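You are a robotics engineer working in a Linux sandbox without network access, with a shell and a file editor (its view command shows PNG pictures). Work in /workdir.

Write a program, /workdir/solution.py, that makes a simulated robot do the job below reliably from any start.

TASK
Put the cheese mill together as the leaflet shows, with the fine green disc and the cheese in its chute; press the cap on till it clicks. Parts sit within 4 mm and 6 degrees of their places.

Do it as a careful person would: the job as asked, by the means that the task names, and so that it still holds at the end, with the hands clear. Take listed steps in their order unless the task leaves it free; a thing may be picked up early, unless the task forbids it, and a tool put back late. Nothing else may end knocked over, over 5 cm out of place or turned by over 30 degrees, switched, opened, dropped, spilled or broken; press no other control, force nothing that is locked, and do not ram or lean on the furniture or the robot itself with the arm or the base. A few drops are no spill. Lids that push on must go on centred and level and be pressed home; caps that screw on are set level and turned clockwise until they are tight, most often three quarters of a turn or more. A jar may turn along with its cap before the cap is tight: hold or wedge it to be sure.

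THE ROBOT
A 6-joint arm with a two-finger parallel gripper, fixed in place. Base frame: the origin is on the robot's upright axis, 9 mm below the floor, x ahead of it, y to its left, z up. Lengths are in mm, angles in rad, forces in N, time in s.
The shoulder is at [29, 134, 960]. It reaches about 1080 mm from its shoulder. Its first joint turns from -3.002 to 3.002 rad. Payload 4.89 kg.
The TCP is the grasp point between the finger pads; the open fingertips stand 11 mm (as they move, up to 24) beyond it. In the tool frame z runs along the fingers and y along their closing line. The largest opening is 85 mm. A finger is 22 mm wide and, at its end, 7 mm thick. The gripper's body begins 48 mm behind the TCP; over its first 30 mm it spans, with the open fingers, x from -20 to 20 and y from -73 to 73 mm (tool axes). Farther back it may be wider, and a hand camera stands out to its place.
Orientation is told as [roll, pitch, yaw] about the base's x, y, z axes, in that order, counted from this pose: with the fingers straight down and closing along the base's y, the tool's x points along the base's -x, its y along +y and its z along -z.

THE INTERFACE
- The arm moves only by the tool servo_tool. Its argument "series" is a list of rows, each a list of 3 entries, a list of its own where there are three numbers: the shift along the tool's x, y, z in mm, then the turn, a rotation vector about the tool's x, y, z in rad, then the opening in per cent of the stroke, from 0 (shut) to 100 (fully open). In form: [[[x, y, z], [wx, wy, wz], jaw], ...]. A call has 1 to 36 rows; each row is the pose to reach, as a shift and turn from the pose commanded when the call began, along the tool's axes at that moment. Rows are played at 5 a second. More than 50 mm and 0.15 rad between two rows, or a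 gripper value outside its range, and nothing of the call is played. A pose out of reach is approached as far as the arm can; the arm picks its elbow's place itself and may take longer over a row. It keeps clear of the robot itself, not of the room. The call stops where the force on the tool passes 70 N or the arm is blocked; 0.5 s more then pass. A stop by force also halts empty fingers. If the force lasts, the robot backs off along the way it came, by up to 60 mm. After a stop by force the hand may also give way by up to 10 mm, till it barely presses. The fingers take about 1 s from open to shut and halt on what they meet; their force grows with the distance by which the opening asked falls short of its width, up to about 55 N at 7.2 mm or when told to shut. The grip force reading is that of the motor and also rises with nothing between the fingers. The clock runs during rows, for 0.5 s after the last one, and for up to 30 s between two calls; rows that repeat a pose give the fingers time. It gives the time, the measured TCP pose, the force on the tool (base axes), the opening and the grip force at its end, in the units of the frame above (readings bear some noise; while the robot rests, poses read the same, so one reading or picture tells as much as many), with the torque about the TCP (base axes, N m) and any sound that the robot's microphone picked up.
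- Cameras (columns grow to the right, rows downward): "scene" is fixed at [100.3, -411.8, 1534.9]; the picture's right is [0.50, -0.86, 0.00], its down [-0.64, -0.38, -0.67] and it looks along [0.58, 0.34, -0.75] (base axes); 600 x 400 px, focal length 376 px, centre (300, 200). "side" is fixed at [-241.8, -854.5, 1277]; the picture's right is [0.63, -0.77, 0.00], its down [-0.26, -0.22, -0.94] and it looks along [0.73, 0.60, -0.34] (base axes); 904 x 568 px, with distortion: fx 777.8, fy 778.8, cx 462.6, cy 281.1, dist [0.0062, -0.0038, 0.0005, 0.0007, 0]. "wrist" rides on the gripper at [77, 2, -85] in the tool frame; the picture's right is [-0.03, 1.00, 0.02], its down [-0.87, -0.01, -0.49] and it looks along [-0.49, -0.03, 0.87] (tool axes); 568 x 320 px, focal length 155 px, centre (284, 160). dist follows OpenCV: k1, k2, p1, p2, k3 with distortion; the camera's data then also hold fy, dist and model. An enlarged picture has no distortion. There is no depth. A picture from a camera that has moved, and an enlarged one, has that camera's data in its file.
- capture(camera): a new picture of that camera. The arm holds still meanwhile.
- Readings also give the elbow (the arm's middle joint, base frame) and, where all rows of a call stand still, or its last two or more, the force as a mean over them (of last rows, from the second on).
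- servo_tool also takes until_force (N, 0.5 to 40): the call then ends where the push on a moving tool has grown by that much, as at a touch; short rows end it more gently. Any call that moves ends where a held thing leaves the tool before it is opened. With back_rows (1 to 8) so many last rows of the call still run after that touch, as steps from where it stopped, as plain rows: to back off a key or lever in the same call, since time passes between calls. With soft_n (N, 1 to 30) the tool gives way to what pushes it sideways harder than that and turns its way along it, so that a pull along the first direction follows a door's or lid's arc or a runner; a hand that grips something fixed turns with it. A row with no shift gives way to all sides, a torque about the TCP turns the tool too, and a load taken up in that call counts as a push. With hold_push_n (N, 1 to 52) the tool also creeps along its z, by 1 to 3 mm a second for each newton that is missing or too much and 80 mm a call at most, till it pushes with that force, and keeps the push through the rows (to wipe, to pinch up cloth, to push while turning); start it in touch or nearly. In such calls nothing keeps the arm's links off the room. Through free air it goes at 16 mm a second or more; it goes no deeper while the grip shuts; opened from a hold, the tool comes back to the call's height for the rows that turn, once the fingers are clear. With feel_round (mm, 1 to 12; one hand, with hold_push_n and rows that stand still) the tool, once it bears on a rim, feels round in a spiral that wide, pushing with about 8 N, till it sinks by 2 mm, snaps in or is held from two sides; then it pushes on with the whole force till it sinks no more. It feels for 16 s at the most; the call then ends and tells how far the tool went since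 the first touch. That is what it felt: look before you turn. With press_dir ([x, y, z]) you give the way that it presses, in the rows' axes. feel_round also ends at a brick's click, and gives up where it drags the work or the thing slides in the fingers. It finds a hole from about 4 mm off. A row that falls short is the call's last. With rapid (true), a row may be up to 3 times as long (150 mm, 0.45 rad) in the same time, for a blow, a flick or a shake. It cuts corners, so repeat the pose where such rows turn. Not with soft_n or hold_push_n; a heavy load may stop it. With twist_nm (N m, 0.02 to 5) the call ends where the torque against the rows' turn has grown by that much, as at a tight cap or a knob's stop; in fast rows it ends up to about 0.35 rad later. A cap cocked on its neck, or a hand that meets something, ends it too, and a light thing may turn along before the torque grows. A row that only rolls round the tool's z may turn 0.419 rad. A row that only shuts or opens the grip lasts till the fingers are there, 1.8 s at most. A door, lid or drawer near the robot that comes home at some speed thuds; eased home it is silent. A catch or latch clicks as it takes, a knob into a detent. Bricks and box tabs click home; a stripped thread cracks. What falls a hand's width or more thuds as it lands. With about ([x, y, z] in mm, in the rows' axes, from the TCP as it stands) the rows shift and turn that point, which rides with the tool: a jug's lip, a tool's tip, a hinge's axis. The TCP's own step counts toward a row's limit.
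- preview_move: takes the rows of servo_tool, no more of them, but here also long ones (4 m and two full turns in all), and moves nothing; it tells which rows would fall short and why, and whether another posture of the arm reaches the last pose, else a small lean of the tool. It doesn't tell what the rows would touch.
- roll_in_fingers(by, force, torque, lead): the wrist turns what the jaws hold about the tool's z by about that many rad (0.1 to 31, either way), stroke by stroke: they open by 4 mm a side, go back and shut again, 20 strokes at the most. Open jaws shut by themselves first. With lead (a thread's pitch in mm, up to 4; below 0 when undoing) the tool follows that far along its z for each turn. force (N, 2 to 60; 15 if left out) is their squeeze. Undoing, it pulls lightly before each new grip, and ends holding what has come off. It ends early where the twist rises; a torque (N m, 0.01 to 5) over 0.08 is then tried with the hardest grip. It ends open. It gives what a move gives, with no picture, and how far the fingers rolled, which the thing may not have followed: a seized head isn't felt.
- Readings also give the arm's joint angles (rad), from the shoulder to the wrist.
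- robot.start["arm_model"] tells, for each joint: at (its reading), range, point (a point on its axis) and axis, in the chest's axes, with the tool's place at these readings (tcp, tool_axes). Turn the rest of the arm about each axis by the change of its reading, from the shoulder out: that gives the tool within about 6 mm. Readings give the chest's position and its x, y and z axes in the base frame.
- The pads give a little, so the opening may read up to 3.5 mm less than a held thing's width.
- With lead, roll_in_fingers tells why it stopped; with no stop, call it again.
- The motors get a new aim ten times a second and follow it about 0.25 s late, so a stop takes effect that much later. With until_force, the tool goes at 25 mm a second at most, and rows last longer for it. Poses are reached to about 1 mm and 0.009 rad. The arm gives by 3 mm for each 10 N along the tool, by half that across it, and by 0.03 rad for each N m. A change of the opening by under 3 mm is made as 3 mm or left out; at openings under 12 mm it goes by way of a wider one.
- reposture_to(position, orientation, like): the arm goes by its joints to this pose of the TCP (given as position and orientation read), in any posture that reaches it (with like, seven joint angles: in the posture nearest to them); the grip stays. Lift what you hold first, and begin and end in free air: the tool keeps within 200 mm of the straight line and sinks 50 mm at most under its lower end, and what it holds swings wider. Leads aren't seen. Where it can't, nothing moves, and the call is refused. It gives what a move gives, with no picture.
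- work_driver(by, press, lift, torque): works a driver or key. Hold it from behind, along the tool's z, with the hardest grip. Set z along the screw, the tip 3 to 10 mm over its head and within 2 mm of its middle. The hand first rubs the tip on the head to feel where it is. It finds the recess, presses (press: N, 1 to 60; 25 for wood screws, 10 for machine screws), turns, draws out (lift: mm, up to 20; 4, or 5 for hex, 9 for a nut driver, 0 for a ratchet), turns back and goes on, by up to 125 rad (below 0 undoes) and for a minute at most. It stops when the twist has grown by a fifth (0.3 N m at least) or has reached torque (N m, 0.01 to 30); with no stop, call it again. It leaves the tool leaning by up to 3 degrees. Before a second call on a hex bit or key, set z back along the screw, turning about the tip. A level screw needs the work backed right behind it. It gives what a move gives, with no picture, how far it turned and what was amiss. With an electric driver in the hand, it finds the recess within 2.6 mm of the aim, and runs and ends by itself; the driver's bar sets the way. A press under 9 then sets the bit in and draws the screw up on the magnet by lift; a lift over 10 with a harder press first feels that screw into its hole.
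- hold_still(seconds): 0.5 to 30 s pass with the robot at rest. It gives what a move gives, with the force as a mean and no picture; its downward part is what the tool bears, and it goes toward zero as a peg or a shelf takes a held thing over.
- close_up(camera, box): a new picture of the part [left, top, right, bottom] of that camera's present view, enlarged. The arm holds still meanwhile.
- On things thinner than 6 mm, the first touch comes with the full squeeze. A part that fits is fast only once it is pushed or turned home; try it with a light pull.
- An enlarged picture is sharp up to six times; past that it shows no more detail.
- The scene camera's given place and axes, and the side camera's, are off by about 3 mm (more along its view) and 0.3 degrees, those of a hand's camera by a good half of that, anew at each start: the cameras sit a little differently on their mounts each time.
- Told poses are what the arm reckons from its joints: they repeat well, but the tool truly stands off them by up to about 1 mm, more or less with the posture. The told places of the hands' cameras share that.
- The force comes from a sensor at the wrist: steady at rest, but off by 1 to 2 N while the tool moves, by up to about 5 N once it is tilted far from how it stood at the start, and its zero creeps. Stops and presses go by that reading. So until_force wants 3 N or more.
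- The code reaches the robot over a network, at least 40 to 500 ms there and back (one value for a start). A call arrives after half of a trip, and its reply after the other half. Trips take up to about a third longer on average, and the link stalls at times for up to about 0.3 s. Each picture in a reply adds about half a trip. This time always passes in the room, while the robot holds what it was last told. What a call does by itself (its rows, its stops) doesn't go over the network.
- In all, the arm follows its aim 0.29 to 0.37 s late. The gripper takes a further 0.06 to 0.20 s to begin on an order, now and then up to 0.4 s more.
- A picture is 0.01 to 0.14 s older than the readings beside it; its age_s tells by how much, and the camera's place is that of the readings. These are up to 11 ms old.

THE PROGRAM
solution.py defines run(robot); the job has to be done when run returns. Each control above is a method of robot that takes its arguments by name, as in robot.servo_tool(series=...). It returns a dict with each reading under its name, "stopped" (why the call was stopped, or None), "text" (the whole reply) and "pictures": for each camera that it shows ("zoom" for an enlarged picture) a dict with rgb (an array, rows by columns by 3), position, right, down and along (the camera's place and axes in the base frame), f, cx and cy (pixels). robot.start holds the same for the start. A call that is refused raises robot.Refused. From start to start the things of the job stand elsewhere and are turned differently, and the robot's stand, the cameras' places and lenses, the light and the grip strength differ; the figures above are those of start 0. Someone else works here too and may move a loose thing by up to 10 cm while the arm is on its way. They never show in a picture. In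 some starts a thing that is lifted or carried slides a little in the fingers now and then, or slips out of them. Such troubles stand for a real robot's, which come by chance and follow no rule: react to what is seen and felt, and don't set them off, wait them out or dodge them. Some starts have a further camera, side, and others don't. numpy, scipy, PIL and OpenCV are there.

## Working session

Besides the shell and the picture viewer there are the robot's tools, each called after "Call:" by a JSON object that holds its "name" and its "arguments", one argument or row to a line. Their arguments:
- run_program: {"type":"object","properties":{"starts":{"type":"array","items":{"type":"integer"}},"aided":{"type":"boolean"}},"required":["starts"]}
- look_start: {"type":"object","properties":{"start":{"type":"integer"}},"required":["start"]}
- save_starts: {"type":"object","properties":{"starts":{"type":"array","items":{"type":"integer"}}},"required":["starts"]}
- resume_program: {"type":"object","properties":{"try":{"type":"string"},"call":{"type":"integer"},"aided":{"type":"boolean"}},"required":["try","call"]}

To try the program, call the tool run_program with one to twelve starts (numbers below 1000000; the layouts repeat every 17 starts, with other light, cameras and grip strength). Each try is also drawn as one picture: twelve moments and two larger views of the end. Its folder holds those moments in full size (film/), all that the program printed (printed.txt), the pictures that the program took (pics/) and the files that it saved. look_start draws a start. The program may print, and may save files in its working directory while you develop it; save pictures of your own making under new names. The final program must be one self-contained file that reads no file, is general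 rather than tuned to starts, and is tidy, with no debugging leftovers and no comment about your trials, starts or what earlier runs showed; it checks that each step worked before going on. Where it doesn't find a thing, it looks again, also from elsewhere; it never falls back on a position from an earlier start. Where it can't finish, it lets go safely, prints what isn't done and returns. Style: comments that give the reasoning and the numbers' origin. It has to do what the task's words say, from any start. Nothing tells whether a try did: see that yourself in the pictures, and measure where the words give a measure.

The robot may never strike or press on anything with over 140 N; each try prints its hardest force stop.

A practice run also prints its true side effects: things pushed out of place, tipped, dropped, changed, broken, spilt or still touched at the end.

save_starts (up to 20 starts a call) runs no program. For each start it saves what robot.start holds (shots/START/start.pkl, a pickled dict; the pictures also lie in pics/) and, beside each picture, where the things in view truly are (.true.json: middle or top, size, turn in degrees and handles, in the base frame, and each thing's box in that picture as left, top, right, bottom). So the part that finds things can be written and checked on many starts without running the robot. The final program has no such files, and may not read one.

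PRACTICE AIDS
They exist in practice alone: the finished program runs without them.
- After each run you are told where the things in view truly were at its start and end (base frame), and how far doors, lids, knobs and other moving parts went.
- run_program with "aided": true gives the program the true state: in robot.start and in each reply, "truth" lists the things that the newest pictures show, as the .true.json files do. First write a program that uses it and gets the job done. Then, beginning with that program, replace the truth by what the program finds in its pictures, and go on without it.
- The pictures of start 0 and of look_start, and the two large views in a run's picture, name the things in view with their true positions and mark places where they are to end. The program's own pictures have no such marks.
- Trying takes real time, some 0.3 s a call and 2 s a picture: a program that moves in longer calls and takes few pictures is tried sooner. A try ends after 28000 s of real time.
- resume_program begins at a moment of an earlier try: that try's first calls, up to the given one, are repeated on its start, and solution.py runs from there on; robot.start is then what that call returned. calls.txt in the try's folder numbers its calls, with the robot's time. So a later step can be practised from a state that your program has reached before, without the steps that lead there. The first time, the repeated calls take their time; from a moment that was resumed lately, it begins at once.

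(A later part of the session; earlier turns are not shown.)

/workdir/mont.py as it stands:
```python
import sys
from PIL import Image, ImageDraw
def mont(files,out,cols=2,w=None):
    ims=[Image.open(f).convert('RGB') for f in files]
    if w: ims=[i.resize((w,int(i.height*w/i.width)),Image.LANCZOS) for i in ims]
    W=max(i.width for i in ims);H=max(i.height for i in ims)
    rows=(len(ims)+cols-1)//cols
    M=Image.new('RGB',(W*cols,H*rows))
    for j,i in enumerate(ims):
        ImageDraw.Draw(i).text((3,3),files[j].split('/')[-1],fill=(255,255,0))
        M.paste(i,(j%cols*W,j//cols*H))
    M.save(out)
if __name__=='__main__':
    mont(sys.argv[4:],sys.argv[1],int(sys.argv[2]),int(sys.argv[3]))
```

```bash
cd /workdir && cat dev/tools.py dev/ed.py dev/check.py; echo ----; grep -n -E "PRINT|DROP|PLAN|FOUND|FIND" runs/019_start23/log.txt | cut -c1-220
```

```text
import json,glob,os,sys,time
from PIL import Image
for _f in sorted(glob.glob('/workdir/src/*.py')): exec(compile(open(_f).read(),_f,'exec'))
np.set_printoptions(suppress=True,linewidth=200,precision=3)
def load(f):
    d=json.load(open(f.replace('.png','.json'))); d['rgb']=np.array(Image.open(f).convert('RGB')); p=Picture(d); p.name=os.path.basename(f); return p
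def draw(p,items,k=2,screens=()):
    im=cv2.resize(np.clip(p.rgb,0,255).astype(np.uint8),None,fx=k,fy=k,interpolation=cv2.INTER_CUBIC)
    for sh,at in items:
        _,px,_=p.outline(sh,at,screens)
        for u in (px+.5)*k-.5: cv2.circle(im,(int(round(u[0])),int(round(u[1]))),1,(0,255,0) if sh not in(DISC,HOUSING) else (255,0,255),-1)
    return im
def sheet(ims,out,cols=2):
    H=max(i.shape[0] for i in ims);W=max(i.shape[1] for i in ims);rows=(len(ims)+cols-1)//cols
    M=np.zeros((H*rows,W*cols,3),np.uint8)
    for j,i in enumerate(ims): M[j//cols*H:j//cols*H+i.shape[0],j%cols*W:j%cols*W+i.shape[1]]=i
    Image.fromarray(M).save(out)
def edge_report(shape,obs,screens=(),reach=7,minn=12):
    """obs: list of (picture, pose). For each edge: radial and height correction."""
    acc={}
    for p,at in obs:
        eye=apply(inv(at),p.eye)
        for si,(s,into) in enumerate(zip(shape.solids,shape.into)):
            names=s.edge_names
            for nm in names:
                s.edge_names=nm
                for e in s.edges(apply(into,eye),0.7):
                    F=at@s.frame
                    P=apply(F,e[:,:3]); T=e[:,3:6]@F[:3,:3].T; O=(e[:,6:]*[1,1,0])@F[:3,:3].T*(-1 if nm in 'BT' else 1)
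                    ok=p.shows(P,[(shape,at),*screens])&(shape.distance(apply(s.frame,e[:,:3]+.3*e[:,6:]))>0)
                    if ok.sum()<2: continue
                    P,T,O=P[ok],T[ok],O[ok]; u=p.project(P)[0]; al=p.project(P+.1*T)[0]-u; n=al[:,::-1]*(1,-1); n/=length(n)[:,None]
                    J=np.c_[((p.project(P+.1*O)[0]-u)*n).sum(1),((p.project(P+.1*at[:3,2])[0]-u)*n).sum(1)]*10
                    c,pl=p.edges_across(u,n,reach)
                    key=(type(s).__name__,s.z,tuple(float(x) for x in (s.radius if isinstance(s,Round) else s.half)),float(np.max(s.bore)),nm)
                    acc.setdefault(key,[]).append((J,c,pl))
            s.edge_names=names
    for key,v in acc.items():
        J,c,pl=(np.vstack(x) for x in zip(*v)); d=np.zeros(2)
        if len(J)<minn: continue
        for w in [4,4,3,3,2,2,1.5,1.5,1,1,1]:
            L=c*np.exp(-.5*((pl-(J@d)[:,None])/w)**2); b=L.argmax(1); i=np.arange(len(J)); W=J.T*L[i,b]
            N=W@J+np.eye(2)*.5; d=np.linalg.solve(N,W@pl[i,b])
        print('  ',*key,'n',len(J),'dr %.2f dz %.2f'%tuple(d),'+-%.2f'%np.sqrt(np.linalg.inv(N)[1,1]),'q %.2f'%L[i,b].mean())
def param_fit(make,par,groups,mount_slack=None,widths=(6,5,4,3,3,2,2,1.5,1.2,1,1,.8,.8),psig=1.5):
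    """groups: list of [pictures, pose, slack, screens]; the mount is refined for those with 568 px pictures."""
    names=list(par); th=np.array([par[k] for k in names],float)+np.random.rand(len(names))*.02; n=len(th); N=n+6+6*len(groups)
    sig=np.r_[[psig]*n,mount_slack or [0]*6,np.concatenate([g[2] for g in groups])]; K=np.diag(1/np.maximum(sig,1e-6)**2); tot=np.zeros(N); M=np.eye(4)
    for w in widths:
        sh=make(**dict(zip(names,th))); sh.step*=.5
        ds=[make(**dict(zip(names,th+1e-6*np.eye(n)[i]))) for i in range(n)]
        for d in ds: d.step*=.5
        R,C,PL=[],[],[]
        for gi,(ps,at,_,scr) in enumerate(groups):
            for p in ps:
                eye=apply(inv(at),p.eye); P0,T=sh.edges(eye); dP=np.array([(d.edges(eye)[0]-P0)*1e6@at[:3,:3].T for d in ds])
                P=apply(at,P0); T=T@at[:3,:3].T; u,dep=p.project(P); al=(p.project(P+.1*T)[0]-u)*10
                ok=p.shows(P,[(sh,at),*scr])&(length(al)*dep>.2*p.f); P,u,al,dep,dP=P[ok],u[ok],al[ok],dep[ok],dP[:,ok]
                if len(P)<3: continue
                nn=al[:,::-1]*(1,-1); nn/=length(nn)[:,None]
                pu=np.c_[nn*p.f,-(nn*(u-p.centre)).sum(1)]@p.camera[:3,:3].T/dep[:,None]
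                r=np.zeros((len(P),N)); r[:,:n]=(dP*pu).sum(2).T
                if p.size[0]==568: r[:,n:n+6]=-twist_rows(P,pu,p.camera)
                r[:,n+6+6*gi:n+12+6*gi]=twist_rows(P,pu,shift(*at[:3,3]))
                c,pl=p.edges_across(u,nn,int(3*w+1)); R.append(r);C.append(c);PL.append(pl)
        R,C,PL=map(np.vstack,(R,C,PL)); d=np.zeros(N); i=np.arange(len(R))
        for _ in range(8):
            L=C*np.exp(-.5*((PL-(R@d)[:,None])/w)**2); b=L.argmax(1); W=R.T*L[i,b]/(1.5*w)**2; H=W@R+K; d=np.linalg.solve(H,W@PL[i,b]-K@tot)
        tot+=d; th+=d[:n]; m=pose(d[n:n+3],d[n+3:n+6]); M=M@m; done=set()
        for gi,g in enumerate(groups):
            e=d[n+6+6*gi:n+12+6*gi]; F=shift(*g[1][:3,3]); g[1]=F@pose(e[:3],e[3:])@inv(F)@g[1]
            for p in g[0]:
                if p.size[0]==568 and id(p) not in done: p.camera=p.camera@m; done.add(id(p))
    sd=np.sqrt(np.diag(np.linalg.inv(H)))
    print(' '.join('%s=%.2f(%.2f)'%x for x in zip(names,th,sd)),'q %.2f'%L[i,b].mean())
    print('    ',*[str(g[1][:3,3])+' %.1f'%np.degrees(yaw_of(g[1])) for g in groups],M[:3,3] if mount_slack else '',turn_of(M) if mount_slack else '')
    return make(**dict(zip(names,th))),M
import pickle
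def unpack(r):
    t=r['told']; p=Picture(dict(rgb=r['rgb'],f=r['f'],cx=r['centre'][0]+.5,cy=r['centre'][1]+.5,position=t[:3,3],right=t[:3,0],down=t[:3,1],along=t[:3,2])); p.tag=r['tag']; p.opening=r['opening']; p.read_tool=r['tool']; return p
def recs(d):
    R=pickle.load(open(d+'/rec.pkl','rb')); ps=[unpack(r) for r in R['rec']]
    for p in ps: p.tool=p.told@inv(R['bracket']); p.screens=[(hand_shape(p.opening),p.tool)]
    return ps,R
def unp(r):
    t=r['camera']; p=Picture(dict(rgb=r['rgb'],f=r['f'],cx=r['centre'][0]+.5,cy=r['centre'][1]+.5,position=t[:3,3],right=t[:3,0],down=t[:3,1],along=t[:3,2])); p.tool=r['tool']
    p.screens=[(hand_shape(r.get('opening',70)),p.tool)]; return p
def room_of(c):
    r=Room(None); r.table=c['table']; r.rack.at=c['rack']; r.spare.at=c['spare']
    for i,(p,a) in enumerate(zip(r.parts,c['ats'])): p.at=a; p.fitted=c['fitted'][i] if 'fitted' in c else i==0
    return r
def case(f):
    c=pickle.load(open(f,'rb')); r=room_of(c); part=r.parts[c['index']]; c['found']=part.at; part.at=None
    T=np.array(c['truth'][0]['centre']) if c['truth'] else None
    return c,r,part,T
def nearest_hunt(c,T): return min(c['hunts'],key=lambda h: max(length(h[0]-T).min(),10))
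class R: pass
def offline_job(d,s):
    rb=R(); rb.start=pickle.load(open(f'/workdir/shots/{s%17}/start.pkl','rb')); t=time.time(); j=Job(rb); c=pickle.load(open(d+'/survey.pkl','rb')); r=j.room
    r.table=c['table']; r.rack.at=c['rack']; r.spare.at=c['spare']; r.base.at=c['ats'][0]; r.base.fitted=True
    ov=Overview([unp(p) for p in c['ov'][0]],Plan(c['ov'][1])); r.chart(ov); j.scout.latest=ov
    for p,a in zip(r.parts,c['ats']): p.at=a
    return j
def sub(f,*pairs):
    f='/workdir/'+f; s=open(f).read()
    for a,b in zip(pairs[::2],pairs[1::2]):
        assert s.count(a)>=1,(f,a); s=s.replace(a,b)
    open(f,'w').write(s)
def span(f,a,b,new):
    f='/workdir/'+f; s=open(f).read(); i=s.index(a); j=s.index(b,i+1) if b else len(s); open(f,'w').write(s[:i]+new+s[j:])
"""judge a pasted 'truly at the end' is not available offline; summarise logs instead"""
import sys,re
for d in sys.argv[1:]:
    L=open(d+'/log.txt').read().split('\n'); out=[]; n=0; name=None
    for l in L:
        w=l.split()
        if ' PLAN ' in l: name=w[3][:4]; out.append([name,0,0])
        elif ' stop sink' in l and float(re.search(r'\[(.*?)\]',l)[1].split()[2])>5: out[-1][1]+=1
        elif ' stop insert' in l: out[-1][2]+=1
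    print(d[5:],' '.join('%s:%d'%(a,b) for a,b,c in out if b),'| finds',sum(' FIND ' in l for l in L),'reviewfits',sum('fit review' in l for l in L),'follow',sum('stop follow' in l for l in L))
----
27: 175 #86 PLAN leg seat mid [670.6 -49. 813.4] tilt 0 yaw -24 grip [ 0. 0. 75.] w 14 lean 0 0 cost 0.4 0.0 lee 40 cpu 0
37: 259 #129 PLAN leg seat mid [699.1 -87.7 813.3] tilt 0 yaw -24 grip [ 0. 0. 75.] w 14 lean 0 0 cost 0.4 0.0 lee 40 cpu 0
44: 331 #164 PLAN leg seat mid [ 727.4 -126.4 813.3] tilt 0 yaw -24 grip [ 0. 0. 75.] w 14 lean 0 0 cost 0.4 0.0 lee 40 cpu 0
53: 416 #204 PLAN cup seat mid [ 313.5 -303.3 774.7] tilt 1 yaw 105 grip [ 0. 46.9 55.3] w 4 lean 9 9 cost 0.8 0.2 lee 40 cpu 0
61: 486 #240 PLAN housing seat mid [ 669.3 -276.3 760.4] tilt 0 yaw -128 grip [47.1 26.1 29. ] w 5 lean 0 0 cost 0.8 0.1 lee 40 cpu 0
65: 511 #251 DROP housing 14 15 mid [ 472.9 -332.9 914. ] tilt 0 yaw -158
66: 521 #255 PRINT Setback: the housing is not in the fingers.
67: 541 #267 FIND housing
71: 594 #284 FOUND housing mid [ 472.7 -332.1 866. ] tilt 0 yaw -158 TRUTH [([473.0, -332.0, 866.0], 0, -159.0)]
72: 629 #297 PLAN spindle seat mid [ 756.5 -165.2 809.6] tilt 0 yaw -24 grip [ 0. 0. 84.5] w 10 lean 0 0 cost 0.3 0.0 lee 40 cpu 0
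80: 712 #339 PLAN green disc seat mid [ 184.1 -338.7 759.2] tilt 0 yaw -90 grip [ 0. 0. 30.8] w 20 lean 0 0 cost 1.2 0.0 lee 40 cpu 0
87: 793 #378 PLAN lid seat mid [ 579.5 -138.7 767.6] tilt 0 yaw -126 grip [ 0. -33. 36.9] w 32 lean 0 0 cost 0.6 0.0 lee 40 cpu 0
109: 959 #471 PRINT Setback: the lid would not go on.
110: 979 #483 FIND lid
114:1032 #499 FOUND lid mid [ 230.7 -491.9 768.4] tilt 0 yaw 180 TRUTH [([231.0, -492.0, 768.0], 0, 180.0)]
115:1032 #499 PLAN lid seat mid [ 230.7 -491.9 768.4] tilt 0 yaw 180 grip [ 0. -33. 36.9] w 32 lean 0 0 cost 0.6 0.0 lee 40 cpu 0
123:1125 #540 PLAN cheese seat mid [ 365.1 -221.6 760.5] tilt 0 yaw 161 grip [ 0. 0. 36.7] w 22 lean 0 0 cost 1.7 0.1 lee 40 cpu 0
127:1148 #553 DROP cheese 3 10 mid [ 389.1 -238.3 858.9] tilt 1 yaw 149
129:1158 #557 PRINT Setback: the cheese is not in the fingers.
130:1178 #569 FIND cheese
134:1221 #585 FOUND cheese mid [ 386.9 -231.9 761. ] tilt 0 yaw 61 TRUTH [([387.0, -232.0, 761.0], 0, -119.0)]
135:1221 #585 PLAN cheese seat mid [ 386.9 -231.9 761. ] tilt 0 yaw -29 grip [ 0. 0. 36.7] w 22 lean 0 0 cost 1.7 1.0 lee 40 cpu 0
142:1303 #628 PLAN pusher seat mid [ 340.7 -394. 767. ] tilt 0 yaw -57 grip [ 0. 0. 47.1] w 30 lean 0 0 cost 1.2 0.0 lee 40 cpu 0
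146:1327 #641 DROP pusher 4 11 mid [ 379.8 -359.2 924.1] tilt 0 yaw -60
148:1337 #645 PRINT Setback: the pusher is not in the fingers.
149:1356 #657 FIND pusher
158:1522 #710 FOUND pusher mid [ 204.5 -417.6 763.6] tilt 82 yaw -46 TRUTH [([204.0, -418.0, 764.0], 82, 134.0)]
159:1522 #710 PLAN pusher seat mid [ 204.5 -417.6 763.6] tilt 82 yaw 134 grip [-19.2 0. 42.8] w 30 lean 26 56 cost 0.9 3.7 lee 40 cpu 0
169:1619 #758 PLAN crank seat mid [ 805.7 -233.8 816. ] tilt 3 yaw -54 grip [ 0. 0. 71.8] w 20 lean 3 0 cost 1.1 0.1 lee 40 cpu 0
173:1646 #771 DROP crank 7 21 mid [ 691. -273.8 825.5] tilt 3 yaw -87
174:1655 #775 PRINT Setback: the crank is not in the fingers.
175:1675 #787 FIND crank
182:1792 #825 FOUND crank mid [ 705. -255.2 759.3] tilt 91 yaw -128 TRUTH [([705.0, -255.0, 760.0], 90, -129.0)]
183:1792 #825 PLAN crank TABLE mid [ 705. -255.2 759.3] tilt 91 yaw -128 grip [ -0. -19.4 24.1] w 20 lean 11 11 cost 2.8 0.3 lee 40 cpu 3
189:1842 #844 PRINT Setback: the crank was put down to be taken anew.
190:1862 #856 FIND crank
215:2421 #1049 FOUND crank mid [ 231.3 -492.3 759.5] tilt 91 yaw 180 TRUTH [([232.0, -493.0, 760.0], 90, 180.0)]
216:2421 #1049 PLAN crank seat mid [ 231.3 -492.3 759.5] tilt 91 yaw 180 grip [ 55. -17.3 86.6] w 18 lean 34 56 cost 9.7 3.6 lee 40 cpu 0
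223:2513 #1093 PLAN cap seat mid [ 315.1 -586.7 757.8] tilt 0 yaw -75 grip [ 0. 0. 29.7] w 22 lean 0 0 cost 1.7 0.0 lee 40 cpu 1
227:2541 #1106 DROP cap 10 20 mid [ 392.3 -454.2 826.3] tilt 0 yaw -64
228:2551 #1110 PRINT Setback: the cap is not in the fingers.
229:2571 #1122 FIND cap
233:2614 #1138 FOUND cap mid [ 387.2 -429.8 758.2] tilt 1 yaw -4 TRUTH [([387.0, -430.0, 758.0], 0, -26.0)]
234:2614 #1138 PLAN cap seat mid [ 387.2 -429.8 758.2] tilt 1 yaw -79 grip [ 0. 0. 29.7] w 22 lean 1 0 cost 1.7 0.0 lee 40 cpu 1
246:2709 #1180 PRINT The cheese mill is put together, and its cap has clicked.
```

```bash
cd /workdir && sed -n '/DROP lid/,$p' runs/019_start27/log.txt | cut -c1-260; ls runs/019_start27 | tail -30
```

```text
 843 #372 DROP lid 7 14 mid [685.1 -86.8 981.1] tilt 0 yaw -138
 845 #373 stop set_jaw [-92. 41.5 96.7] [ 0.1 0.1 -6.9] [0.6 0.2 0.3] 44.6 heard: thud
 854 #376 PRINT Setback: the lid is not in the fingers.
 880 #390 fit review pusher 0.15 110 [-1. 1.1 -0. ] [-0. -0. -0.4] v063
 880 #390 FIND pusher
 880 #390 changes 40@[ 114. -606. 750.] 61@[ 125. -527. 751.] 48@[ 148. -461. 750.] 24@[ 166. -569. 750.] 45@[ 173. -659. 750.] 35@[ 191. -511. 750.] 27@[ 243. -423. 751.] 25@[ 345. -462. 750.]
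 898 #396 hunt [ 722. -182. 759.] 343 -> 0.52 505 mid [ 710.2 -205.3 753.6] tilt 84 yaw 154 rests True rate 0.46 chg 1.00 3 v064
 926 #403 hunt [ 709. -208. 754.] 343 -> 0.54 517 mid [ 710.5 -205.3 752.7] tilt 85 yaw 155 rests True rate 0.43 chg 1.00 3 v065
 951 #410 hunt [ 695. -115. 787.] 9886 -> 0.54 403 mid [ 747.2 -142.5 765.4] tilt 158 yaw -141 rests False rate 0.46 chg 1.00 3 v066
 976 #417 hunt [ 748. -143. 762.] 343 -> 0.44 361 mid [ 746.5 -143.3 764.5] tilt 162 yaw -146 rests False rate 0.46 chg 1.00 3 v067
1004 #425 hunt [ 125. -527. 751.] 61 -> 0.42 346 mid [ 161.7 -516. 758.5] tilt 23 yaw -40 rests True rate 0.36 chg 0.13 3 v068
1028 #432 hunt [ 375. -493. 750.] 40 -> 0.55 477 mid [ 357. -474.5 763.3] tilt 98 yaw -141 rests False rate 0.47 chg 0.14 3 v069
1053 #439 hunt [ 359. -476. 763.] 343 -> 0.51 471 mid [ 357.9 -475.2 762.3] tilt 94 yaw -50 rests False rate 0.41 chg 0.15 3 v070
1079 #447 hunt [ 148. -461. 750.] 48 -> 0.43 422 mid [ 154.4 -479.5 762.6] tilt 32 yaw 133 rests True rate 0.33 chg 0.04 3 v071
1111 #457 hunt [ 173. -659. 750.] 45 -> 0.00 0 mid [ 721.8 -182.3 756.1] tilt 0 yaw 48 rests True rate 0.00 chg 1.00 3 v072
1136 #465 hunt [ 753. -142. 760.] 343 -> 0.41 399 mid [ 749.4 -145.4 763.3] tilt 18 yaw -89 rests False rate 0.40 chg 1.00 3 v073
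1165 #473 hunt [ 253. -587. 760.] 343 -> 0.51 559 mid [ 242.2 -598.6 764.9] tilt 155 yaw 96 rests True rate 0.44 chg 0.04 3 v074
1203 #489 hunt [ 241. -598. 762.] 343 -> 0.48 537 mid [ 242.3 -598.8 764.7] tilt 155 yaw 0 rests True rate 0.42 chg 0.04 3 v075
1259 #509 hunt [ 748. -147. 760.] 343 -> 0.43 431 mid [ 746.6 -142.1 763.8] tilt 163 yaw -117 rests False rate 0.47 chg 1.00 3 v076
1285 #516 hunt [ 705. -215. 760.] 343 -> 0.57 534 mid [ 710.7 -205.2 752.9] tilt 86 yaw 66 rests True rate 0.46 chg 1.00 3 v077
1311 #523 hunt [ 709. -208. 753.] 343 -> 0.60 493 mid [ 710.8 -205. 751.5] tilt 82 yaw 155 rests True rate 0.45 chg 1.00 3 v078
1366 #543 hunt [ 175. -512. 760.] 343 -> 0.50 434 mid [ 186.7 -505. 759.3] tilt 11 yaw -45 rests True rate 0.43 chg 0.19 3 v079
1390 #550 hunt [ 253. -587. 760.] 343 -> 0.51 523 mid [ 242. -599.1 764.7] tilt 156 yaw -86 rests True rate 0.44 chg 0.04 3 v080
1425 #563 hunt [ 241. -599. 762.] 343 -> 0.49 565 mid [ 242.8 -598.3 764.5] tilt 154 yaw -77 rests True rate 0.45 chg 0.05 3 v081
1425 #565 FOUND pusher mid [ 721.8 -182.3 756.1] tilt 0 yaw 48 TRUTH [([711.0, -205.0, 752.0], 82, 156.0)]
1425 #565 FIND lid
1425 #565 changes 753@[ 174. -496. 780.] 211@[ 182. -631. 782.] 99@[ 317. -409. 785.] 64@[ 293. -550. 782.] 141@[ 342. -449. 782.] 29@[ 380. -632. 779.] 124@[ 382. -472. 779.] 78@[ 499. -681. 782.]
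1449 #572 hunt [ 706. -107. 810.] 24634 -> 0.95 1268 mid [ 700.5 -141.1 754.9] tilt 173 yaw -91 rests True rate 0.79 chg 0.91 3 v083
1483 #579 hunt [ 700. -143. 769.] 343 -> 0.87 1269 mid [ 700.9 -141.6 753.9] tilt 173 yaw -87 rests False rate 0.82 chg 0.91 3 v084
1516 #587 hunt [ 174. -496. 780.] 753 -> 0.64 1608 mid [ 210.4 -459.3 791. ] tilt 82 yaw 173 rests True rate 0.54 chg 0.12 3 v085
1545 #594 hunt [ 200. -449. 791.] 343 -> 0.50 1376 mid [ 184.5 -438.3 793.2] tilt 97 yaw -33 rests True rate 0.44 chg 0.09 3 v086
1574 #601 hunt [683. -88. 967.] 343 -> 0.74 1775 mid [ 695.4 -140.6 788.7] tilt 7 yaw 91 rests True rate 0.65 chg 0.92 3 v087
1605 #608 hunt [ 698. -138. 775.] 343 -> 0.88 1275 mid [ 700.9 -141.3 754. ] tilt 173 yaw -87 rests False rate 0.84 chg 0.91 3 v088
1640 #616 hunt [ 182. -631. 782.] 211 -> 0.55 1218 mid [ 100.4 -668.9 779.2] tilt 115 yaw -18 rests True rate 0.39 chg 0.03 3 v089
1670 #624 hunt [ 110. -676. 788.] 343 -> 0.42 1612 mid [ 94.1 -682.6 774. ] tilt 108 yaw 101 rests False rate 0.28 chg 0.04 3 v090
1699 #632 hunt [ 342. -449. 782.] 141 -> 0.60 1191 mid [ 310.4 -526.8 809.7] tilt 102 yaw 59 rests False rate 0.50 chg 0.13 3 v091
1729 #639 hunt [ 302. -515. 812.] 343 -> 0.46 1491 mid [ 319.4 -513.9 792.8] tilt 104 yaw -62 rests False rate 0.35 chg 0.13 3 v092
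1759 #646 hunt [ 382. -472. 779.] 124 -> 0.47 1243 mid [ 335.1 -491.3 799.8] tilt 108 yaw -134 rests True rate 0.30 chg 0.10 3 v093
1789 #653 hunt [ 730. -145. 742.] 343 -> 0.92 1330 mid [ 701. -141.3 753.7] tilt 173 yaw -87 rests False rate 0.83 chg 0.91 3 v094
1817 #660 hunt [ 700. -144. 768.] 343 -> 0.86 1266 mid [ 700.9 -141.4 753.9] tilt 173 yaw -86 rests False rate 0.81 chg 0.91 3 v095
1850 #668 hunt [ 290. -485. 742.] 343 -> 0.55 1409 mid [ 221.3 -463.7 790.9] tilt 87 yaw -28 rests True rate 0.47 chg 0.10 3 v096
1880 #675 hunt [ 231. -474. 793.] 343 -> 0.50 1424 mid [ 228.6 -452.3 807.4] tilt 98 yaw 43 rests False rate 0.44 chg 0.03 3 v097
1942 #695 hunt [ 723. -152. 742.] 343 -> 0.92 1314 mid [ 701. -141.4 754.1] tilt 173 yaw -86 rests False rate 0.84 chg 0.91 3 v098
1971 #702 hunt [ 700. -144. 769.] 343 -> 0.86 1269 mid [ 700.9 -141.4 753.8] tilt 173 yaw -86 rests False rate 0.81 chg 0.91 3 v099
2004 #710 hunt [ 413. -602. 742.] 343 -> 0.47 1709 mid [ 397.3 -616. 791.3] tilt 78 yaw -172 rests True rate 0.33 chg 0.03 3 v100
2064 #732 hunt [ 478. -770. 742.] 343 -> 0.53 1630 mid [ 482.3 -804.9 797.6] tilt 67 yaw 169 rests False rate 0.40 chg 0.00 3 v101
2094 #740 hunt [ 494. -802. 790.] 343 -> 0.48 1642 mid [ 482.8 -789.4 792.1] tilt 67 yaw 158 rests True rate 0.33 chg 0.00 3 v102
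2127 #748 hunt [ 293. -480. 742.] 343 -> 0.59 1521 mid [ 259.3 -450.7 793.9] tilt 90 yaw -24 rests False rate 0.46 chg 0.07 3 v103
2158 #755 hunt [ 270. -461. 796.] 343 -> 0.51 1514 mid [ 245.2 -456.8 782.3] tilt 104 yaw -5 rests True rate 0.47 chg 0.06 3 v104
2158 #757 FOUND lid None TRUTH [([701.0, -141.0, 753.0], 173, -89.0)]
2158 #757 PRINT Not finished: the lid was not found again. Not fitted: lid, cheese, pusher, crank, cap. Cap clicked: no.
2175 #758 END cpu 323
v074_pusher_hunt.jpg
v075_pusher_hunt.jpg
v076_pusher_hunt.jpg
v077_pusher_hunt.jpg
v078_pusher_hunt.jpg
v079_pusher_hunt.jpg
v080_pusher_hunt.jpg
v081_pusher_hunt.jpg
v083_lid_hunt.jpg
v084_lid_hunt.jpg
v085_lid_hunt.jpg
v086_lid_hunt.jpg
v087_lid_hunt.jpg
v088_lid_hunt.jpg
v089_lid_hunt.jpg
v090_lid_hunt.jpg
v091_lid_hunt.jpg
v092_lid_hunt.jpg
v093_lid_hunt.jpg
v094_lid_hunt.jpg
v095_lid_hunt.jpg
v096_lid_hunt.jpg
v097_lid_hunt.jpg
v098_lid_hunt.jpg
v099_lid_hunt.jpg
v100_lid_hunt.jpg
v101_lid_hunt.jpg
v102_lid_hunt.jpg
v103_lid_hunt.jpg
v104_lid_hunt.jpg
```

```bash
cd /workdir && sed -n '87,109p;190,215p' runs/019_start23/log.txt | cut -c1-200; echo; sed -n '/PLAN pusher/,$p' runs/019_start31/log.txt | cut -c1-200 | head -120
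```

```text
 793 #378 PLAN lid seat mid [ 579.5 -138.7 767.6] tilt 0 yaw -126 grip [ 0. -33. 36.9] w 32 lean 0 0 cost 0.6 0.0 lee 40 cpu 0
 799 #380 fit pick lid 0.85 585 [-0.1 0.4 0.3] [-0. 0. -0.] v065
 802 #382 fit pick lid 0.82 506 [0. 0.2 0. ] [-0. 0. 0.] v066
 815 #390 hold True [-0.1 -0.3 -0.2] [-0.1 0. -0.1] 32.0 37.7 [0.83, 0.83, 0.83] v067
 821 #392 hold True [-0. -0. -0.1] [-0. -0. 0.] 32.0 38.2 [0.78, 0.78, 0.78] v068
 821 #393 mill True [-0.1 0.1 -0.1] [-0. -0. -0.1] 0.88
 839 #400 stop sink [0.2 1.6 6.4] [ 0.4 0.3 -0.1] [0. 0.5 2.1] 32.0 row 8: the force on the tool changed by as m
 844 #403 stop sink [-1. 1.5 6.4] [ 0.3 -0.1 -0.1] [-0.3 0.6 1.6] 32.0 row 8: the force on the tool changed by as m
 850 #407 stop sink [0.2 0.3 6.1] [ 0.8 0.2 -0.1] [0.1 0. 1.7] 32.0 row 8: the force on the tool changed by as m
 860 #414 stop sink [-0.3 2.1 6.3] [ 0.5 0.3 -0.1] [-0.2 0.7 1.5] 32.0 row 8: the force on the tool changed by as m
 870 #421 stop sink [-0.5 0.8 6.2] [ 0.5 0. -0. ] [0.1 0.3 1.6] 32.0 row 9: the force on the tool changed by as m
 881 #428 stop sink [0.3 0.5 6.1] [0.7 0.2 0.3] [0. 0.5 0.8] 32.0 row 8: the force on the tool changed by as m
 891 #435 stop sink [-0.9 0.9 5.9] [ 0.8 0.4 -0.1] [-0.1 0.1 1.2] 32.0 row 8: the force on the tool changed by as m
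 901 #442 stop sink [ 1. -1.4 6.4] [ 0.5 0. -0.1] [0.1 0. 0.9] 32.0 row 8: the force on the tool changed by as m
 908 #446 stop sink [0.3 3. 6. ] [ 0.7 0.2 -0.1] [-0.2 0.6 1.4] 32.0 row 9: the force on the tool changed by as m
 912 #449 stop sink [-1.7 -0.3 6.1] [ 0.7 0.1 -0.1] [-0.1 0. 1.2] 32.0 row 8: the force on the tool changed by as m
 917 #452 stop sink [1.1 0.3 6.1] [0.5 0.3 0. ] [0.1 0.2 0.9] 32.0 row 9: the force on the tool changed by as m
 922 #455 stop sink [-1.3 2.5 5.8] [0.5 0.6 0. ] [-0.4 0.7 1.6] 32.0 row 9: the force on the tool changed by as m
 931 #461 stop sink [-0.3 -0.9 6.3] [0.8 0.2 0. ] [-0.2 0.1 1. ] 32.0 row 8: the force on the tool changed by as m
 936 #464 stop sink [0.7 2.5 5.9] [ 0.7 -0.1 0. ] [-0.1 0.7 1.6] 32.0 row 8: the force on the tool changed by as m
 950 #468 hold True [-0.4 0. 0.8] [0.3 3.5 0.2] 32.0 37.7 [0.8, 0.88, 0.88] v069
 954 #469 stop set_down [ 278.8 59.1 -126.3] [ 0.1 0.2 -22. ] [-0.2 0.4 1.2] 32.0 row 15: the force on the tool changed by as
 959 #471 PRINT Setback: the lid would not go on.
1862 #856 FIND crank
1862 #856 changes 2088@[ -44. -686. 781.] 88@[ -30. -484. 775.] 32@[ 70. -429. 773.] 2970@[ 249. -484. 778.] 766@[ 460. -303. 818.] 3284@[ 704. -247. 778.]
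1883 #863 hunt [ 231. -503. 760.] 343 -> 0.74 1029 mid [ 231.2 -492.1 759.8] tilt 91 yaw -180 rests True rate 0.71 chg 1.00 3 v119
1907 #870 hunt [ 230. -502. 760.] 343 -> 0.71 1034 mid [ 231.3 -492.3 759.5] tilt 91 yaw 180 rests True rate 0.72 chg 1.00 3 v120
1932 #877 hunt [ 249. -484. 778.] 2970 -> 0.78 1023 mid [ 231.1 -492.4 759.6] tilt 91 yaw -180 rests True rate 0.73 chg 1.00 3 v121
1956 #884 hunt [ 230. -503. 759.] 343 -> 0.70 1030 mid [ 231.2 -492.4 760.1] tilt 91 yaw 180 rests True rate 0.72 chg 1.00 3 v122
1980 #894 hunt [ -44. -686. 781.] 2088 -> 0.60 1053 mid [ 23.2 -603.2 778.8] tilt 84 yaw 43 rests False rate 0.50 chg 0.14 3 v123
1998 #900 hunt [ 31. -610. 780.] 343 -> 0.43 1056 mid [ 23.8 -605.2 776.7] tilt 72 yaw 43 rests False rate 0.36 chg 0.10 3 v124
2020 #907 hunt [ 460. -303. 818.] 766 -> 0.54 342 mid [ 501.6 -256. 799.6] tilt 166 yaw 13 rests False rate 0.08 chg 0.05 3 v125
2044 #914 hunt [ 503. -256. 789.] 343 -> 0.39 454 mid [ 487.9 -241.8 782.3] tilt 166 yaw -61 rests False rate 0.18 chg 0.05 3 v126
2069 #921 hunt [ 704. -247. 778.] 3284 -> 0.00 0 mid [ 231.7 -492.6 759.9] tilt 90 yaw -180 rests True rate 0.00 chg 1.00 3 v127
2092 #930 hunt [ -30. -484. 775.] 88 -> 0.51 574 mid [ -64.8 -494.4 805.4] tilt 147 yaw -116 rests True rate 0.44 chg 0.13 3 v128
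2107 #937 hunt [ -67. -498. 796.] 343 -> 0.51 891 mid [ -61.8 -517.4 772.6] tilt 93 yaw 78 rests False rate 0.44 chg 0.08 3 v129
2128 #943 hunt [ 51. -575. 827.] 343 -> 0.51 993 mid [ 8.6 -592.6 773.4] tilt 105 yaw 56 rests True rate 0.46 chg 0.15 3 v130
2151 #950 hunt [ 2. -585. 771.] 343 -> 0.43 900 mid [ -7.5 -570.6 778.3] tilt 111 yaw 38 rests False rate 0.38 chg 0.12 3 v131
2173 #957 hunt [ 229. -495. 827.] 343 -> 0.79 1048 mid [ 231. -492. 760.] tilt 92 yaw 180 rests True rate 0.72 chg 1.00 3 v132
2196 #964 hunt [ 230. -502. 760.] 343 -> 0.69 1050 mid [ 231.2 -491.9 760.2] tilt 93 yaw 178 rests True rate 0.69 chg 1.00 3 v133
2243 #984 hunt [ 341. -540. 827.] 343 -> 0.71 747 mid [ 231.1 -492.5 759.6] tilt 92 yaw 179 rests True rate 0.65 chg 1.00 3 v134
2268 #992 hunt [ 230. -503. 759.] 343 -> 0.71 1017 mid [ 231.3 -492.1 759.8] tilt 92 yaw 180 rests True rate 0.73 chg 1.00 3 v135
2291 #999 hunt [ 246. -485. 827.] 343 -> 0.77 973 mid [ 231.2 -492.2 759.8] tilt 92 yaw 180 rests True rate 0.73 chg 1.00 3 v136
2314 #1006 hunt [ 230. -502. 760.] 343 -> 0.70 1031 mid [ 231.2 -492.3 759.7] tilt 91 yaw -180 rests True rate 0.72 chg 1.00 3 v137
2362 #1026 hunt [ 36. -582. 827.] 343 -> 0.56 932 mid [ -5.2 -573.3 783.4] tilt 99 yaw 38 rests False rate 0.53 chg 0.14 3 v138
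2385 #1033 hunt [ 2. -580. 782.] 343 -> 0.50 1033 mid [ -5.5 -573. 782.8] tilt 104 yaw 40 rests False rate 0.47 chg 0.13 3 v139
2405 #1040 hunt [ -24. -512. 827.] 343 -> 0.58 1027 mid [ -40.2 -544.6 773.8] tilt 77 yaw -1 rests True rate 0.46 chg 0.01 3 v140
2421 #1047 hunt [ -33. -551. 775.] 343 -> 0.50 1003 mid [ -41.4 -545.6 771.1] tilt 78 yaw -4 rests False rate 0.39 chg 0.01 3 v141
2421 #1049 FOUND crank mid [ 231.3 -492.3 759.5] tilt 91 yaw 180 TRUTH [([232.0, -493.0, 760.0], 90, 180.0)]

1503 #674 PLAN pusher seat mid [ 491.3 -558.8 755.5] tilt 0 yaw -20 grip [ 0. 0. 47.1] w 30 lean 0 0 cost 1.2 0.2 lee 40 cpu 0
1509 #676 fit pick pusher 0.86 142 [-0.1 -0.2 0.5] [ 0. -0. 0.3] v099
1511 #678 fit pick pusher 0.88 140 [ 0.3 -0.1 0.2] [-0. 0. -0.] v100
1519 #682 hold True [0.5 0.2 0. ] [-0.1 0.3 -0.2] 29.9 96.4 [0.9, 0.9, 0.91] v101
1522 #683 DROP pusher 7 21 mid [ 503.4 -456.9 788.6] tilt 0 yaw -28
1532 #687 PRINT Setback: the pusher is not in the fingers.
1552 #699 FIND pusher
1552 #699 changes 38@[ 90. -641. 751.] 133@[ 166. -505. 750.] 147@[ 199. -611. 750.] 43@[ 246. -501. 751.] 968@[ 501. -551. 752.] 933@[ 501. -437. 756.] 75@[ 480. -271. 807.] 127@[ 533. -306. 799.]
1572 #706 hunt [ 501. -437. 756.] 933 -> 0.87 361 mid [ 499.3 -443.8 757.3] tilt 1 yaw 147 rests True rate 0.78 chg 0.97 3 v102
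1598 #713 hunt [ 499. -444. 760.] 343 -> 0.90 364 mid [ 499.5 -443.9 757.4] tilt 0 yaw 147 rests True rate 0.79 chg 0.98 3 v103
1598 #715 FOUND pusher mid [ 499.5 -443.9 757.4] tilt 0 yaw 147 TRUTH [([499.0, -444.0, 758.0], 0, 147.0)]
1598 #715 PLAN pusher seat mid [ 499.5 -443.9 757.4] tilt 0 yaw -33 grip [ 0. 0. 47.1] w 30 lean 0 0 cost 1.2 0.1 lee 40 cpu 0
1606 #717 fit pick pusher 0.84 142 [ 0.2 -0.1 0.6] [-0.3 -0. -0. ] v105
1608 #719 fit pick pusher 0.84 140 [-0. -0.3 0.1] [-0.1 -0. 0. ] v106
1621 #727 hold True [ 0.1 -0.7 0.1] [ 0.4 -0.3 0.2] 29.9 97.1 [0.86, 0.86, 0.87] v107
1623 #728 stop follow [132.6 106. -82.3] [ 0.2 -1. 100.5] [-1.5 0.9 -0.7] 0.0 row 4: the held thing left the tool; the com
1631 #731 PRINT Setback: the pusher is not in the fingers.
1651 #743 FIND pusher
1651 #743 changes 40@[ 88. -643. 750.] 30@[ 141. -530. 749.] 66@[ 202. -447. 750.] 51@[ 203. -608. 750.] 735@[ 500. -438. 757.] 41@[ 496. -282. 815.] 237@[ 543. -203. 809.] 183@[ 596. -228. 803.]
1671 #750 hunt [ 500. -438. 757.] 735 -> 0.89 420 mid [ 498.9 -436.4 757.7] tilt 0 yaw 58 rests True rate 0.74 chg 0.92 3 v108
1694 #757 hunt [ 499. -436. 761.] 343 -> 0.89 405 mid [ 498.9 -436.4 757.4] tilt 0 yaw 58 rests True rate 0.73 chg 0.92 3 v109
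1694 #759 FOUND pusher mid [ 498.9 -436.4 757.4] tilt 0 yaw 58 TRUTH [([498.0, -436.0, 758.0], 0, 148.0)]
1694 #759 PLAN pusher seat mid [ 498.9 -436.4 757.4] tilt 0 yaw -32 grip [ 0. 0. 47.1] w 30 lean 0 0 cost 1.2 0.1 lee 40 cpu 0
1702 #761 fit pick pusher 0.84 142 [ 0.2 -0.1 0.4] [-0. -0.1 0.1] v111
1704 #763 fit pick pusher 0.85 140 [ 0.1 -0.1 -0. ] [-0.1 0. 0. ] v112
1712 #767 hold True [-0.3 0. -0.1] [-0. 0. -0.2] 29.9 97.0 [0.87, 0.88, 0.88] v113
1718 #769 hold True [ 0.1 -0. -0.1] [-0.2 -0.2 -0.3] 29.9 96.8 [0.88, 0.89, 0.89] v114
1718 #770 mill True [-0.2 0.1 0.2] [-0. 0. 0.] 0.82
1748 #784 fit check_seat pusher 0.87 197 [-0.7 -1.9 -1.2] [ 1. 0.2 -0. ] v115
1770 #797 PLAN crank seat mid [ 977.1 -200.4 804.6] tilt 3 yaw -32 grip [-5.1 0. 73.8] w 20 lean 8 11 cost 1.4 0.4 lee 24 cpu 0
1784 #800 fit pick crank 0.81 301 [ 1.3 0.2 -1.2] [ 0. 0.4 -0.1] v116
1786 #802 fit pick crank 0.83 301 [ 0.1 -0.2 -0.2] [0.1 0.1 0.1] v117
1796 #807 hold True [-0.3 0.2 -0.1] [ 0.5 0.4 -0.3] 20.0 96.6 [0.83, 0.83, 0.83] v118
1801 #808 DROP crank 16 25 mid [ 687.4 -261. 828.7] tilt 5 yaw -100
1811 #812 PRINT Setback: the crank is not in the fingers.
1831 #824 FIND crank
1831 #824 changes 761@[ 153. -517. 768.] 143@[ 185. -576. 767.] 57@[ 201. -660. 767.] 31@[ 252. -492. 766.] 51@[ 490. -281. 810.] 214@[ 548. -198. 812.] 4266@[ 649. -271. 791.] 3944@[1012. -192. 782.]
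1850 #831 hunt [ 649. -271. 791.] 4266 -> 0.80 983 mid [ 659.4 -282.2 746.9] tilt 90 yaw -127 rests True rate 0.71 chg 0.97 3 v119
1875 #838 hunt [ 667. -290. 747.] 343 -> 0.71 1005 mid [ 659.2 -282.2 747. ] tilt 90 yaw -128 rests True rate 0.74 chg 0.97 3 v120
1900 #845 hunt [ 548. -198. 812.] 214 -> 0.38 359 mid [ 586.1 -195.2 750.2] tilt 95 yaw 164 rests False rate 0.13 chg 0.01 3 v121
1924 #852 hunt [ 687. -263. 839.] 343 -> 0.78 925 mid [ 658.7 -282.1 747.7] tilt 94 yaw -130 rests True rate 0.74 chg 0.96 3 v122
1949 #859 hunt [ 666. -289. 747.] 343 -> 0.73 1003 mid [ 659.1 -282.2 747.3] tilt 90 yaw -128 rests True rate 0.74 chg 0.97 3 v123
1969 #866 hunt [1012. -192. 782.] 3944 -> 0.43 669 mid [1100.9 -253.4 782.2] tilt 142 yaw 79 rests True rate 0.35 chg 0.20 3 v124
1995 #874 hunt [ 153. -517. 768.] 761 -> 0.59 981 mid [ 97.5 -571.6 761.6] tilt 94 yaw 66 rests True rate 0.50 chg 0.05 3 v125
2020 #881 hunt [ 91. -563. 760.] 343 -> 0.42 1064 mid [ 98.9 -572.1 763.1] tilt 100 yaw 64 rests True rate 0.37 chg 0.08 3 v126
2044 #888 hunt [ 185. -576. 767.] 143 -> 0.41 748 mid [ 152.7 -593.9 787.4] tilt 168 yaw 23 rests False rate 0.38 chg 0.26 3 v127
2070 #895 hunt [ 178. -593. 816.] 343 -> 0.49 961 mid [ 154.7 -599.4 787.7] tilt 160 yaw 57 rests False rate 0.43 chg 0.07 3 v128
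2094 #902 hunt [ 206. -623. 816.] 343 -> 0.49 856 mid [ 155.2 -635.2 765.5] tilt 108 yaw 22 rests True rate 0.43 chg 0.01 3 v129
2146 #922 hunt [ 466. -388. 816.] 343 -> 0.43 876 mid [ 497.6 -449.3 753.3] tilt 97 yaw -144 rests True rate 0.09 chg 0.02 3 v130
2170 #929 hunt [ 656. -301. 816.] 343 -> 0.80 995 mid [ 658.8 -281.9 747.7] tilt 93 yaw -130 rests True rate 0.74 chg 0.96 3 v131
2195 #936 hunt [ 666. -289. 747.] 343 -> 0.72 1005 mid [ 659.3 -282.4 746.8] tilt 90 yaw -128 rests True rate 0.74 chg 0.97 3 v132
2249 #958 hunt [ 168. -603. 816.] 343 -> 0.53 1030 mid [ 155.6 -632.5 768.9] tilt 100 yaw 26 rests False rate 0.45 chg 0.01 3 v133
2274 #967 hunt [ 163. -639. 767.] 343 -> 0.47 990 mid [ 156. -632. 774.4] tilt 103 yaw 36 rests False rate 0.41 chg 0.02 3 v134
2298 #974 hunt [ 128. -558. 816.] 343 -> 0.53 1018 mid [ 99.3 -570.1 764.2] tilt 98 yaw 67 rests True rate 0.49 chg 0.06 3 v135
2322 #981 hunt [ 93. -562. 762.] 343 -> 0.42 1017 mid [ 98.9 -572.3 762. ] tilt 100 yaw 65 rests False rate 0.37 chg 0.09 3 v136
2322 #983 FOUND crank mid [ 659.1 -282.2 747.3] tilt 90 yaw -128 TRUTH [([658.0, -282.0, 748.0], 90, -129.0)]
2322 #983 PLAN crank TABLE mid [ 659.1 -282.2 747.3] tilt 90 yaw -128 grip [ -0. -16.8 44.8] w 20 lean 45 45 cost 1.2 7.5 lee 40 cpu 3
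2334 #985 fit pick crank 0.68 311 [-0.1 0.1 -0.4] [ 0.1 -0.1 -0. ] v138
2342 #987 fit pick crank 0.66 154 [ 0.6 0.2 -0. ] [ 0. -0.2 -0. ] v139
2356 #995 hold True [-1. 0.1 -0.2] [-0.1 0. 0.3] 20.0 96.2 [0.73, 0.75, 0.74] v140
2364 #997 hold True [ 2.4 0. -2.3] [-0. -6.3 0. ] 20.0 96.5 [0.87, 0.9, 0.92] v141
2368 #998 stop set_down [ 303.8 106.6 -138.6] [ -0.1 -0.1 -43.9] [-2.4 0.6 0.2] 20.0 row 14: the force on the tool changed by as
2373 #1000 PRINT Setback: the crank was put down to be taken anew.
2393 #1012 FIND crank
2393 #1012 changes 515@[ 149. -521. 767.] 93@[ 140. -633. 767.] 60@[ 195. -608. 767.] 36@[ 259. -486. 774.] 3357@[ 394. -553. 767.] 295@[ 520. -298. 799.] 193@[ 549. -196. 814.] 3977@[ 650. -271. 790.
2414 #1019 hunt [ 377. -546. 795.] 343 -> 0.75 1027 mid [ 384.7 -566.2 747.1] tilt 91 yaw 153 rests True rate 0.70 chg 1.00 3 v142
2438 #1026 hunt [ 379. -575. 747.] 343 -> 0.76 1032 mid [ 384.5 -566.4 747.2] tilt 90 yaw 154 rests True rate 0.70 chg 1.00 3 v143
2438 #1028 FOUND crank mid [ 384.5 -566.4 747.2] tilt 90 yaw 154 TRUTH [([384.0, -566.0, 748.0], 90, 152.0)]
2438 #1028 PLAN crank TABLE mid [ 384.5 -566.4 747.2] tilt 90 yaw 154 grip [ -0. -19.4 24.1] w 20 lean 11 11 cost 2.8 0.6 lee 40 cpu 3
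2452 #1031 fit pick crank 0.82 307 [ 0.3 -0.4 0.4] [-0.1 -0.1 -0.3] v145
2455 #1033 fit pick crank 0.75 215 [0.1 0. 0.1] [-0. 0. -0.1] v146
2468 #1041 hold True [-1.6 -0.2 -0.2] [0. 0. 0.3] 20.0 97.1 [0.82, 0.83, 0.83] v147
2473 #1043 hold True [-0.1 0.1 -0. ] [-0. 0.2 -0.1] 20.0 96.8 [0.82, 0.82, 0.82] v148
2476 #1044 stop set_down [ 296.9 43.2 -129.9] [-89.7 -1. 1.2] [-1.5 0.4 0.3] 20.0 row 14: the force on the tool changed by as
2481 #1046 PRINT Setback: the crank was put down to be taken anew.
2502 #1058 FIND crank
2502 #1058 changes 22@[ 83. -594. 755.] 392@[ 153. -509. 768.] 180@[ 218. -589. 766.] 21@[ 263. -476. 783.] 4273@[ 393. -535. 767.] 241@[ 385. -710. 768.] 380@[ 510. -292. 801.] 49@[ 519. -215. 792.]
2523 #1065 hunt [ 385. -554. 749.] 343 -> 0.79 983 mid [ 379.2 -545.1 747.1] tilt 90 yaw -133 rests True rate 0.71 chg 1.00 3 v149
2546 #1072 hunt [ 386. -553. 747.] 343 -> 0.74 986 mid [ 379.1 -545. 746.9] tilt 90 yaw -133 rests True rate 0.72 chg 1.00 3 v150
2570 #1079 hunt [ 393. -535. 767.] 4273 -> 0.73 970 mid [ 379.3 -545.2 746.9] tilt 90 yaw -133 rests True rate 0.70 chg 1.00 3 v151
2593 #1086 hunt [ 386. -553. 747.] 343 -> 0.73 986 mid [ 379.3 -544.9 747.1] tilt 90 yaw -133 rests True rate 0.73 chg 1.00 3 v152
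2616 #1093 hunt [ 385. -710. 768.] 241 -> 0.71 287 mid [ 379.3 -544.6 747. ] tilt 90 yaw -134 rests True rate 0.40 chg 1.00 3 v153
2639 #1100 hunt [ 386. -553. 747.] 343 -> 0.75 986 mid [ 379.1 -545.1 747.3] tilt 90 yaw -133 rests True rate 0.74 chg 1.00 3 v154
2639 #1102 FOUND crank mid [ 379.1 -545.1 747.3] tilt 90 yaw -133 TRUTH [([378.0, -545.0, 748.0], 90, -134.0)]
2639 #1102 PLAN crank seat mid [ 379.1 -545.1 747.3] tilt 90 yaw -133 grip [ -0. -19.8 41.2] w 20 lean 34 56 cost 1.8 5.6 lee 40 cpu 0
2654 #1106 fit pick crank 0.77 332 [-0. -0.2 -0.7] [-0. 0.1 -0.1] v156
2658 #1108 fit pick crank 0.77 329 [ 0.4 -0.1 0. ] [ 0.2 -0.3 0. ] v157
2667 #1113 hold True [ 0.1 -0. 0.2] [-0.1 -0.1 0.1] 20.0 96.5 [0.78, 0.78, 0.78] v158
2677 #1116 hold True [0.2 0.1 0.1] [ 0.9 -0.5 0.3] 20.0 96.9 [0.81, 0.81, 0.81] v159
2677 #1117 mill True [ 0.1 -0.3 0.1] [-0. 0. -0.] 0.78
2713 #1132 fit check_seat crank 0.46 586 [ 0.6 0. -2.5] [-0.1 -0.8 -6. ] v160
2713 #1132 PRINT Setback: the crank does not sit on its seat.
2735 #1145 FIND crank
2735 #1145 changes 175@[ 175. -492. 764.] 184@[ 189. -573. 767.] 22@[ 232. -581. 762.] 70@[ 251. -618. 768.] 129@[ 257. -492. 767.] 2870@[ 394. -526. 767.] 173@[ 402. -708. 768.] 2971@[ 567. -235. 900
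2754 #1152 hunt [ 571. -239. 931.] 343 -> 0.79 924 mid [ 570.8 -240.1 920.2] tilt 1 yaw 44 rests True rate 0.56 chg 0.94 3 v161
2779 #1159 hunt [ 572. -239. 930.] 343 -> 0.76 919 mid [ 570.9 -239.9 920.9] tilt 1 yaw 44 rests True rate 0.61 chg 0.95 3 v162
2779 #1161 FOUND crank mid [ 570.9 -239.9 920.9] tilt 1 yaw 44 TRUTH [([570.0, -240.0, 920.0], 1, 44.0)]
2779 #1161 PLAN crank seat mid [ 570.9 -239.9 920.9] tilt 1 yaw 44 grip [ 0. 0. 74.3] w 20 lean 1 0 cost 1.3 inf lee 40 cpu 0
2788 #1163 fit pick crank 0.75 288 [-0. 0.5 -0.2] [ 0. 0.1 -0.4] v164
2790 #1165 fit pick crank 0.75 287 [-0.1 0.1 0.1] [-0. 0.1 0. ] v165
2799 #1169 hold True [ 0.2 -0.2 0. ] [-0.3 -0.3 -0.5] 20.0 96.7 [0.78, 0.78, 0.78] v166
2807 #1172 hold True [-0.2 0. 0.1] [-0.1 -0.1 0.4] 20.0 96.8 [0.83, 0.83, 0.83] v167
2807 #1173 mill True [-0.2 -0.1 -0. ] [0. 0. 0.] 0.82
2815 #1177 stop sink [-0.2 -0.2 67.8] [ 0.2 -0.1 -0. ] [-1.1 0.3 -0.2] 20.0 row 10: the force on the tool changed by as
2825 #1184 stop sink [-0.8 0.8 68.4] [-0.1 0.3 -0. ] [0. 0.5 0.3] 20.0 row 7: the force on the tool changed by as m
2831 #1188 stop sink [-0.1 -0.9 68.3] [ 0.2 -0. -0. ] [-1. 0.3 0.4] 20.0 row 8: the force on the tool changed by as m
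2864 #1203 fit check_seat crank 0.78 611 [-0. 0.7 -0.8] [-0.2 1.1 -0.3] v168
2886 #1216 PLAN cap seat mid [ 448.3 -426.1 746.6] tilt 0 yaw 120 grip [ 0. 0. 29.7] w 22 lean 0 0 cost 1.7 0.0 lee 40 cpu 1
2893 #1218 fit pick cap 0.87 132 [-0.7 0.2 -0.4] [-0.1 0.3 0. ] v169
2896 #1220 fit pick cap 0.81 132 [-0. 0.2 0.1] [-0.1 0.2 0. ] v170
2904 #1224 hold True [-0.6 0.3 0.2] [-0. -0.5 -0. ] 21.6 96.6 [0.71, 0.72, 0.6] v171
2909 #1225 DROP cap 8 13 mid [ 513.3 -320.1 988.7] tilt 0 yaw 128
2911 #1226 stop set_jaw [70. 18.7 41.9] [ 0.2 0.5 -95.4] [-0.8 0.3 -0.3] 34.1 heard: thud
2919 #1229 PRINT Setback: the cap is not in the fingers.
2938 #1241 FIND cap
2938 #1241 changes 92@[ 115. -549. 744.] 279@[ 441. -405. 745.] 47@[ 556. -189. 804.] 104@[ 589. -221. 813.]
2958 #1248 hunt [ 441. -405. 745.] 279 -> 0.90 398 mid [ 429.6 -393.2 746. ] tilt 0 yaw 83 rests True rate 0.86 chg 1.00 3 v172
2981 #1255 hunt [ 425. -395. 747.] 343 -> 0.92 399 mid [ 429.6 -393.3 746. ] tilt 0 yaw 91 rests True rate 0.86 chg 1.00 3 v173
2981 #1257 FOUND cap mid [ 429.6 -393.3 746. ] tilt 0 yaw 91 TRUTH [([429.0, -393.0, 747.0], 0, -17.0)]
2981 #1257 PLAN cap seat mid [ 429.6 -393.3 746. ] tilt 0 yaw 121 grip [ 0. 0. 29.7] w 22 lean 0 0 cost 1.7 0.0 lee 40 cpu 2
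```

```bash
cd /workdir && python3 mont.py /tmp/m.png 2 700 runs/019_start27/v078_pusher_hunt.jpg runs/019_start27/v084_lid_hunt.jpg runs/019_start27/v063*.jpg runs/019_start27/chart.png
```

```text
(no output)
```

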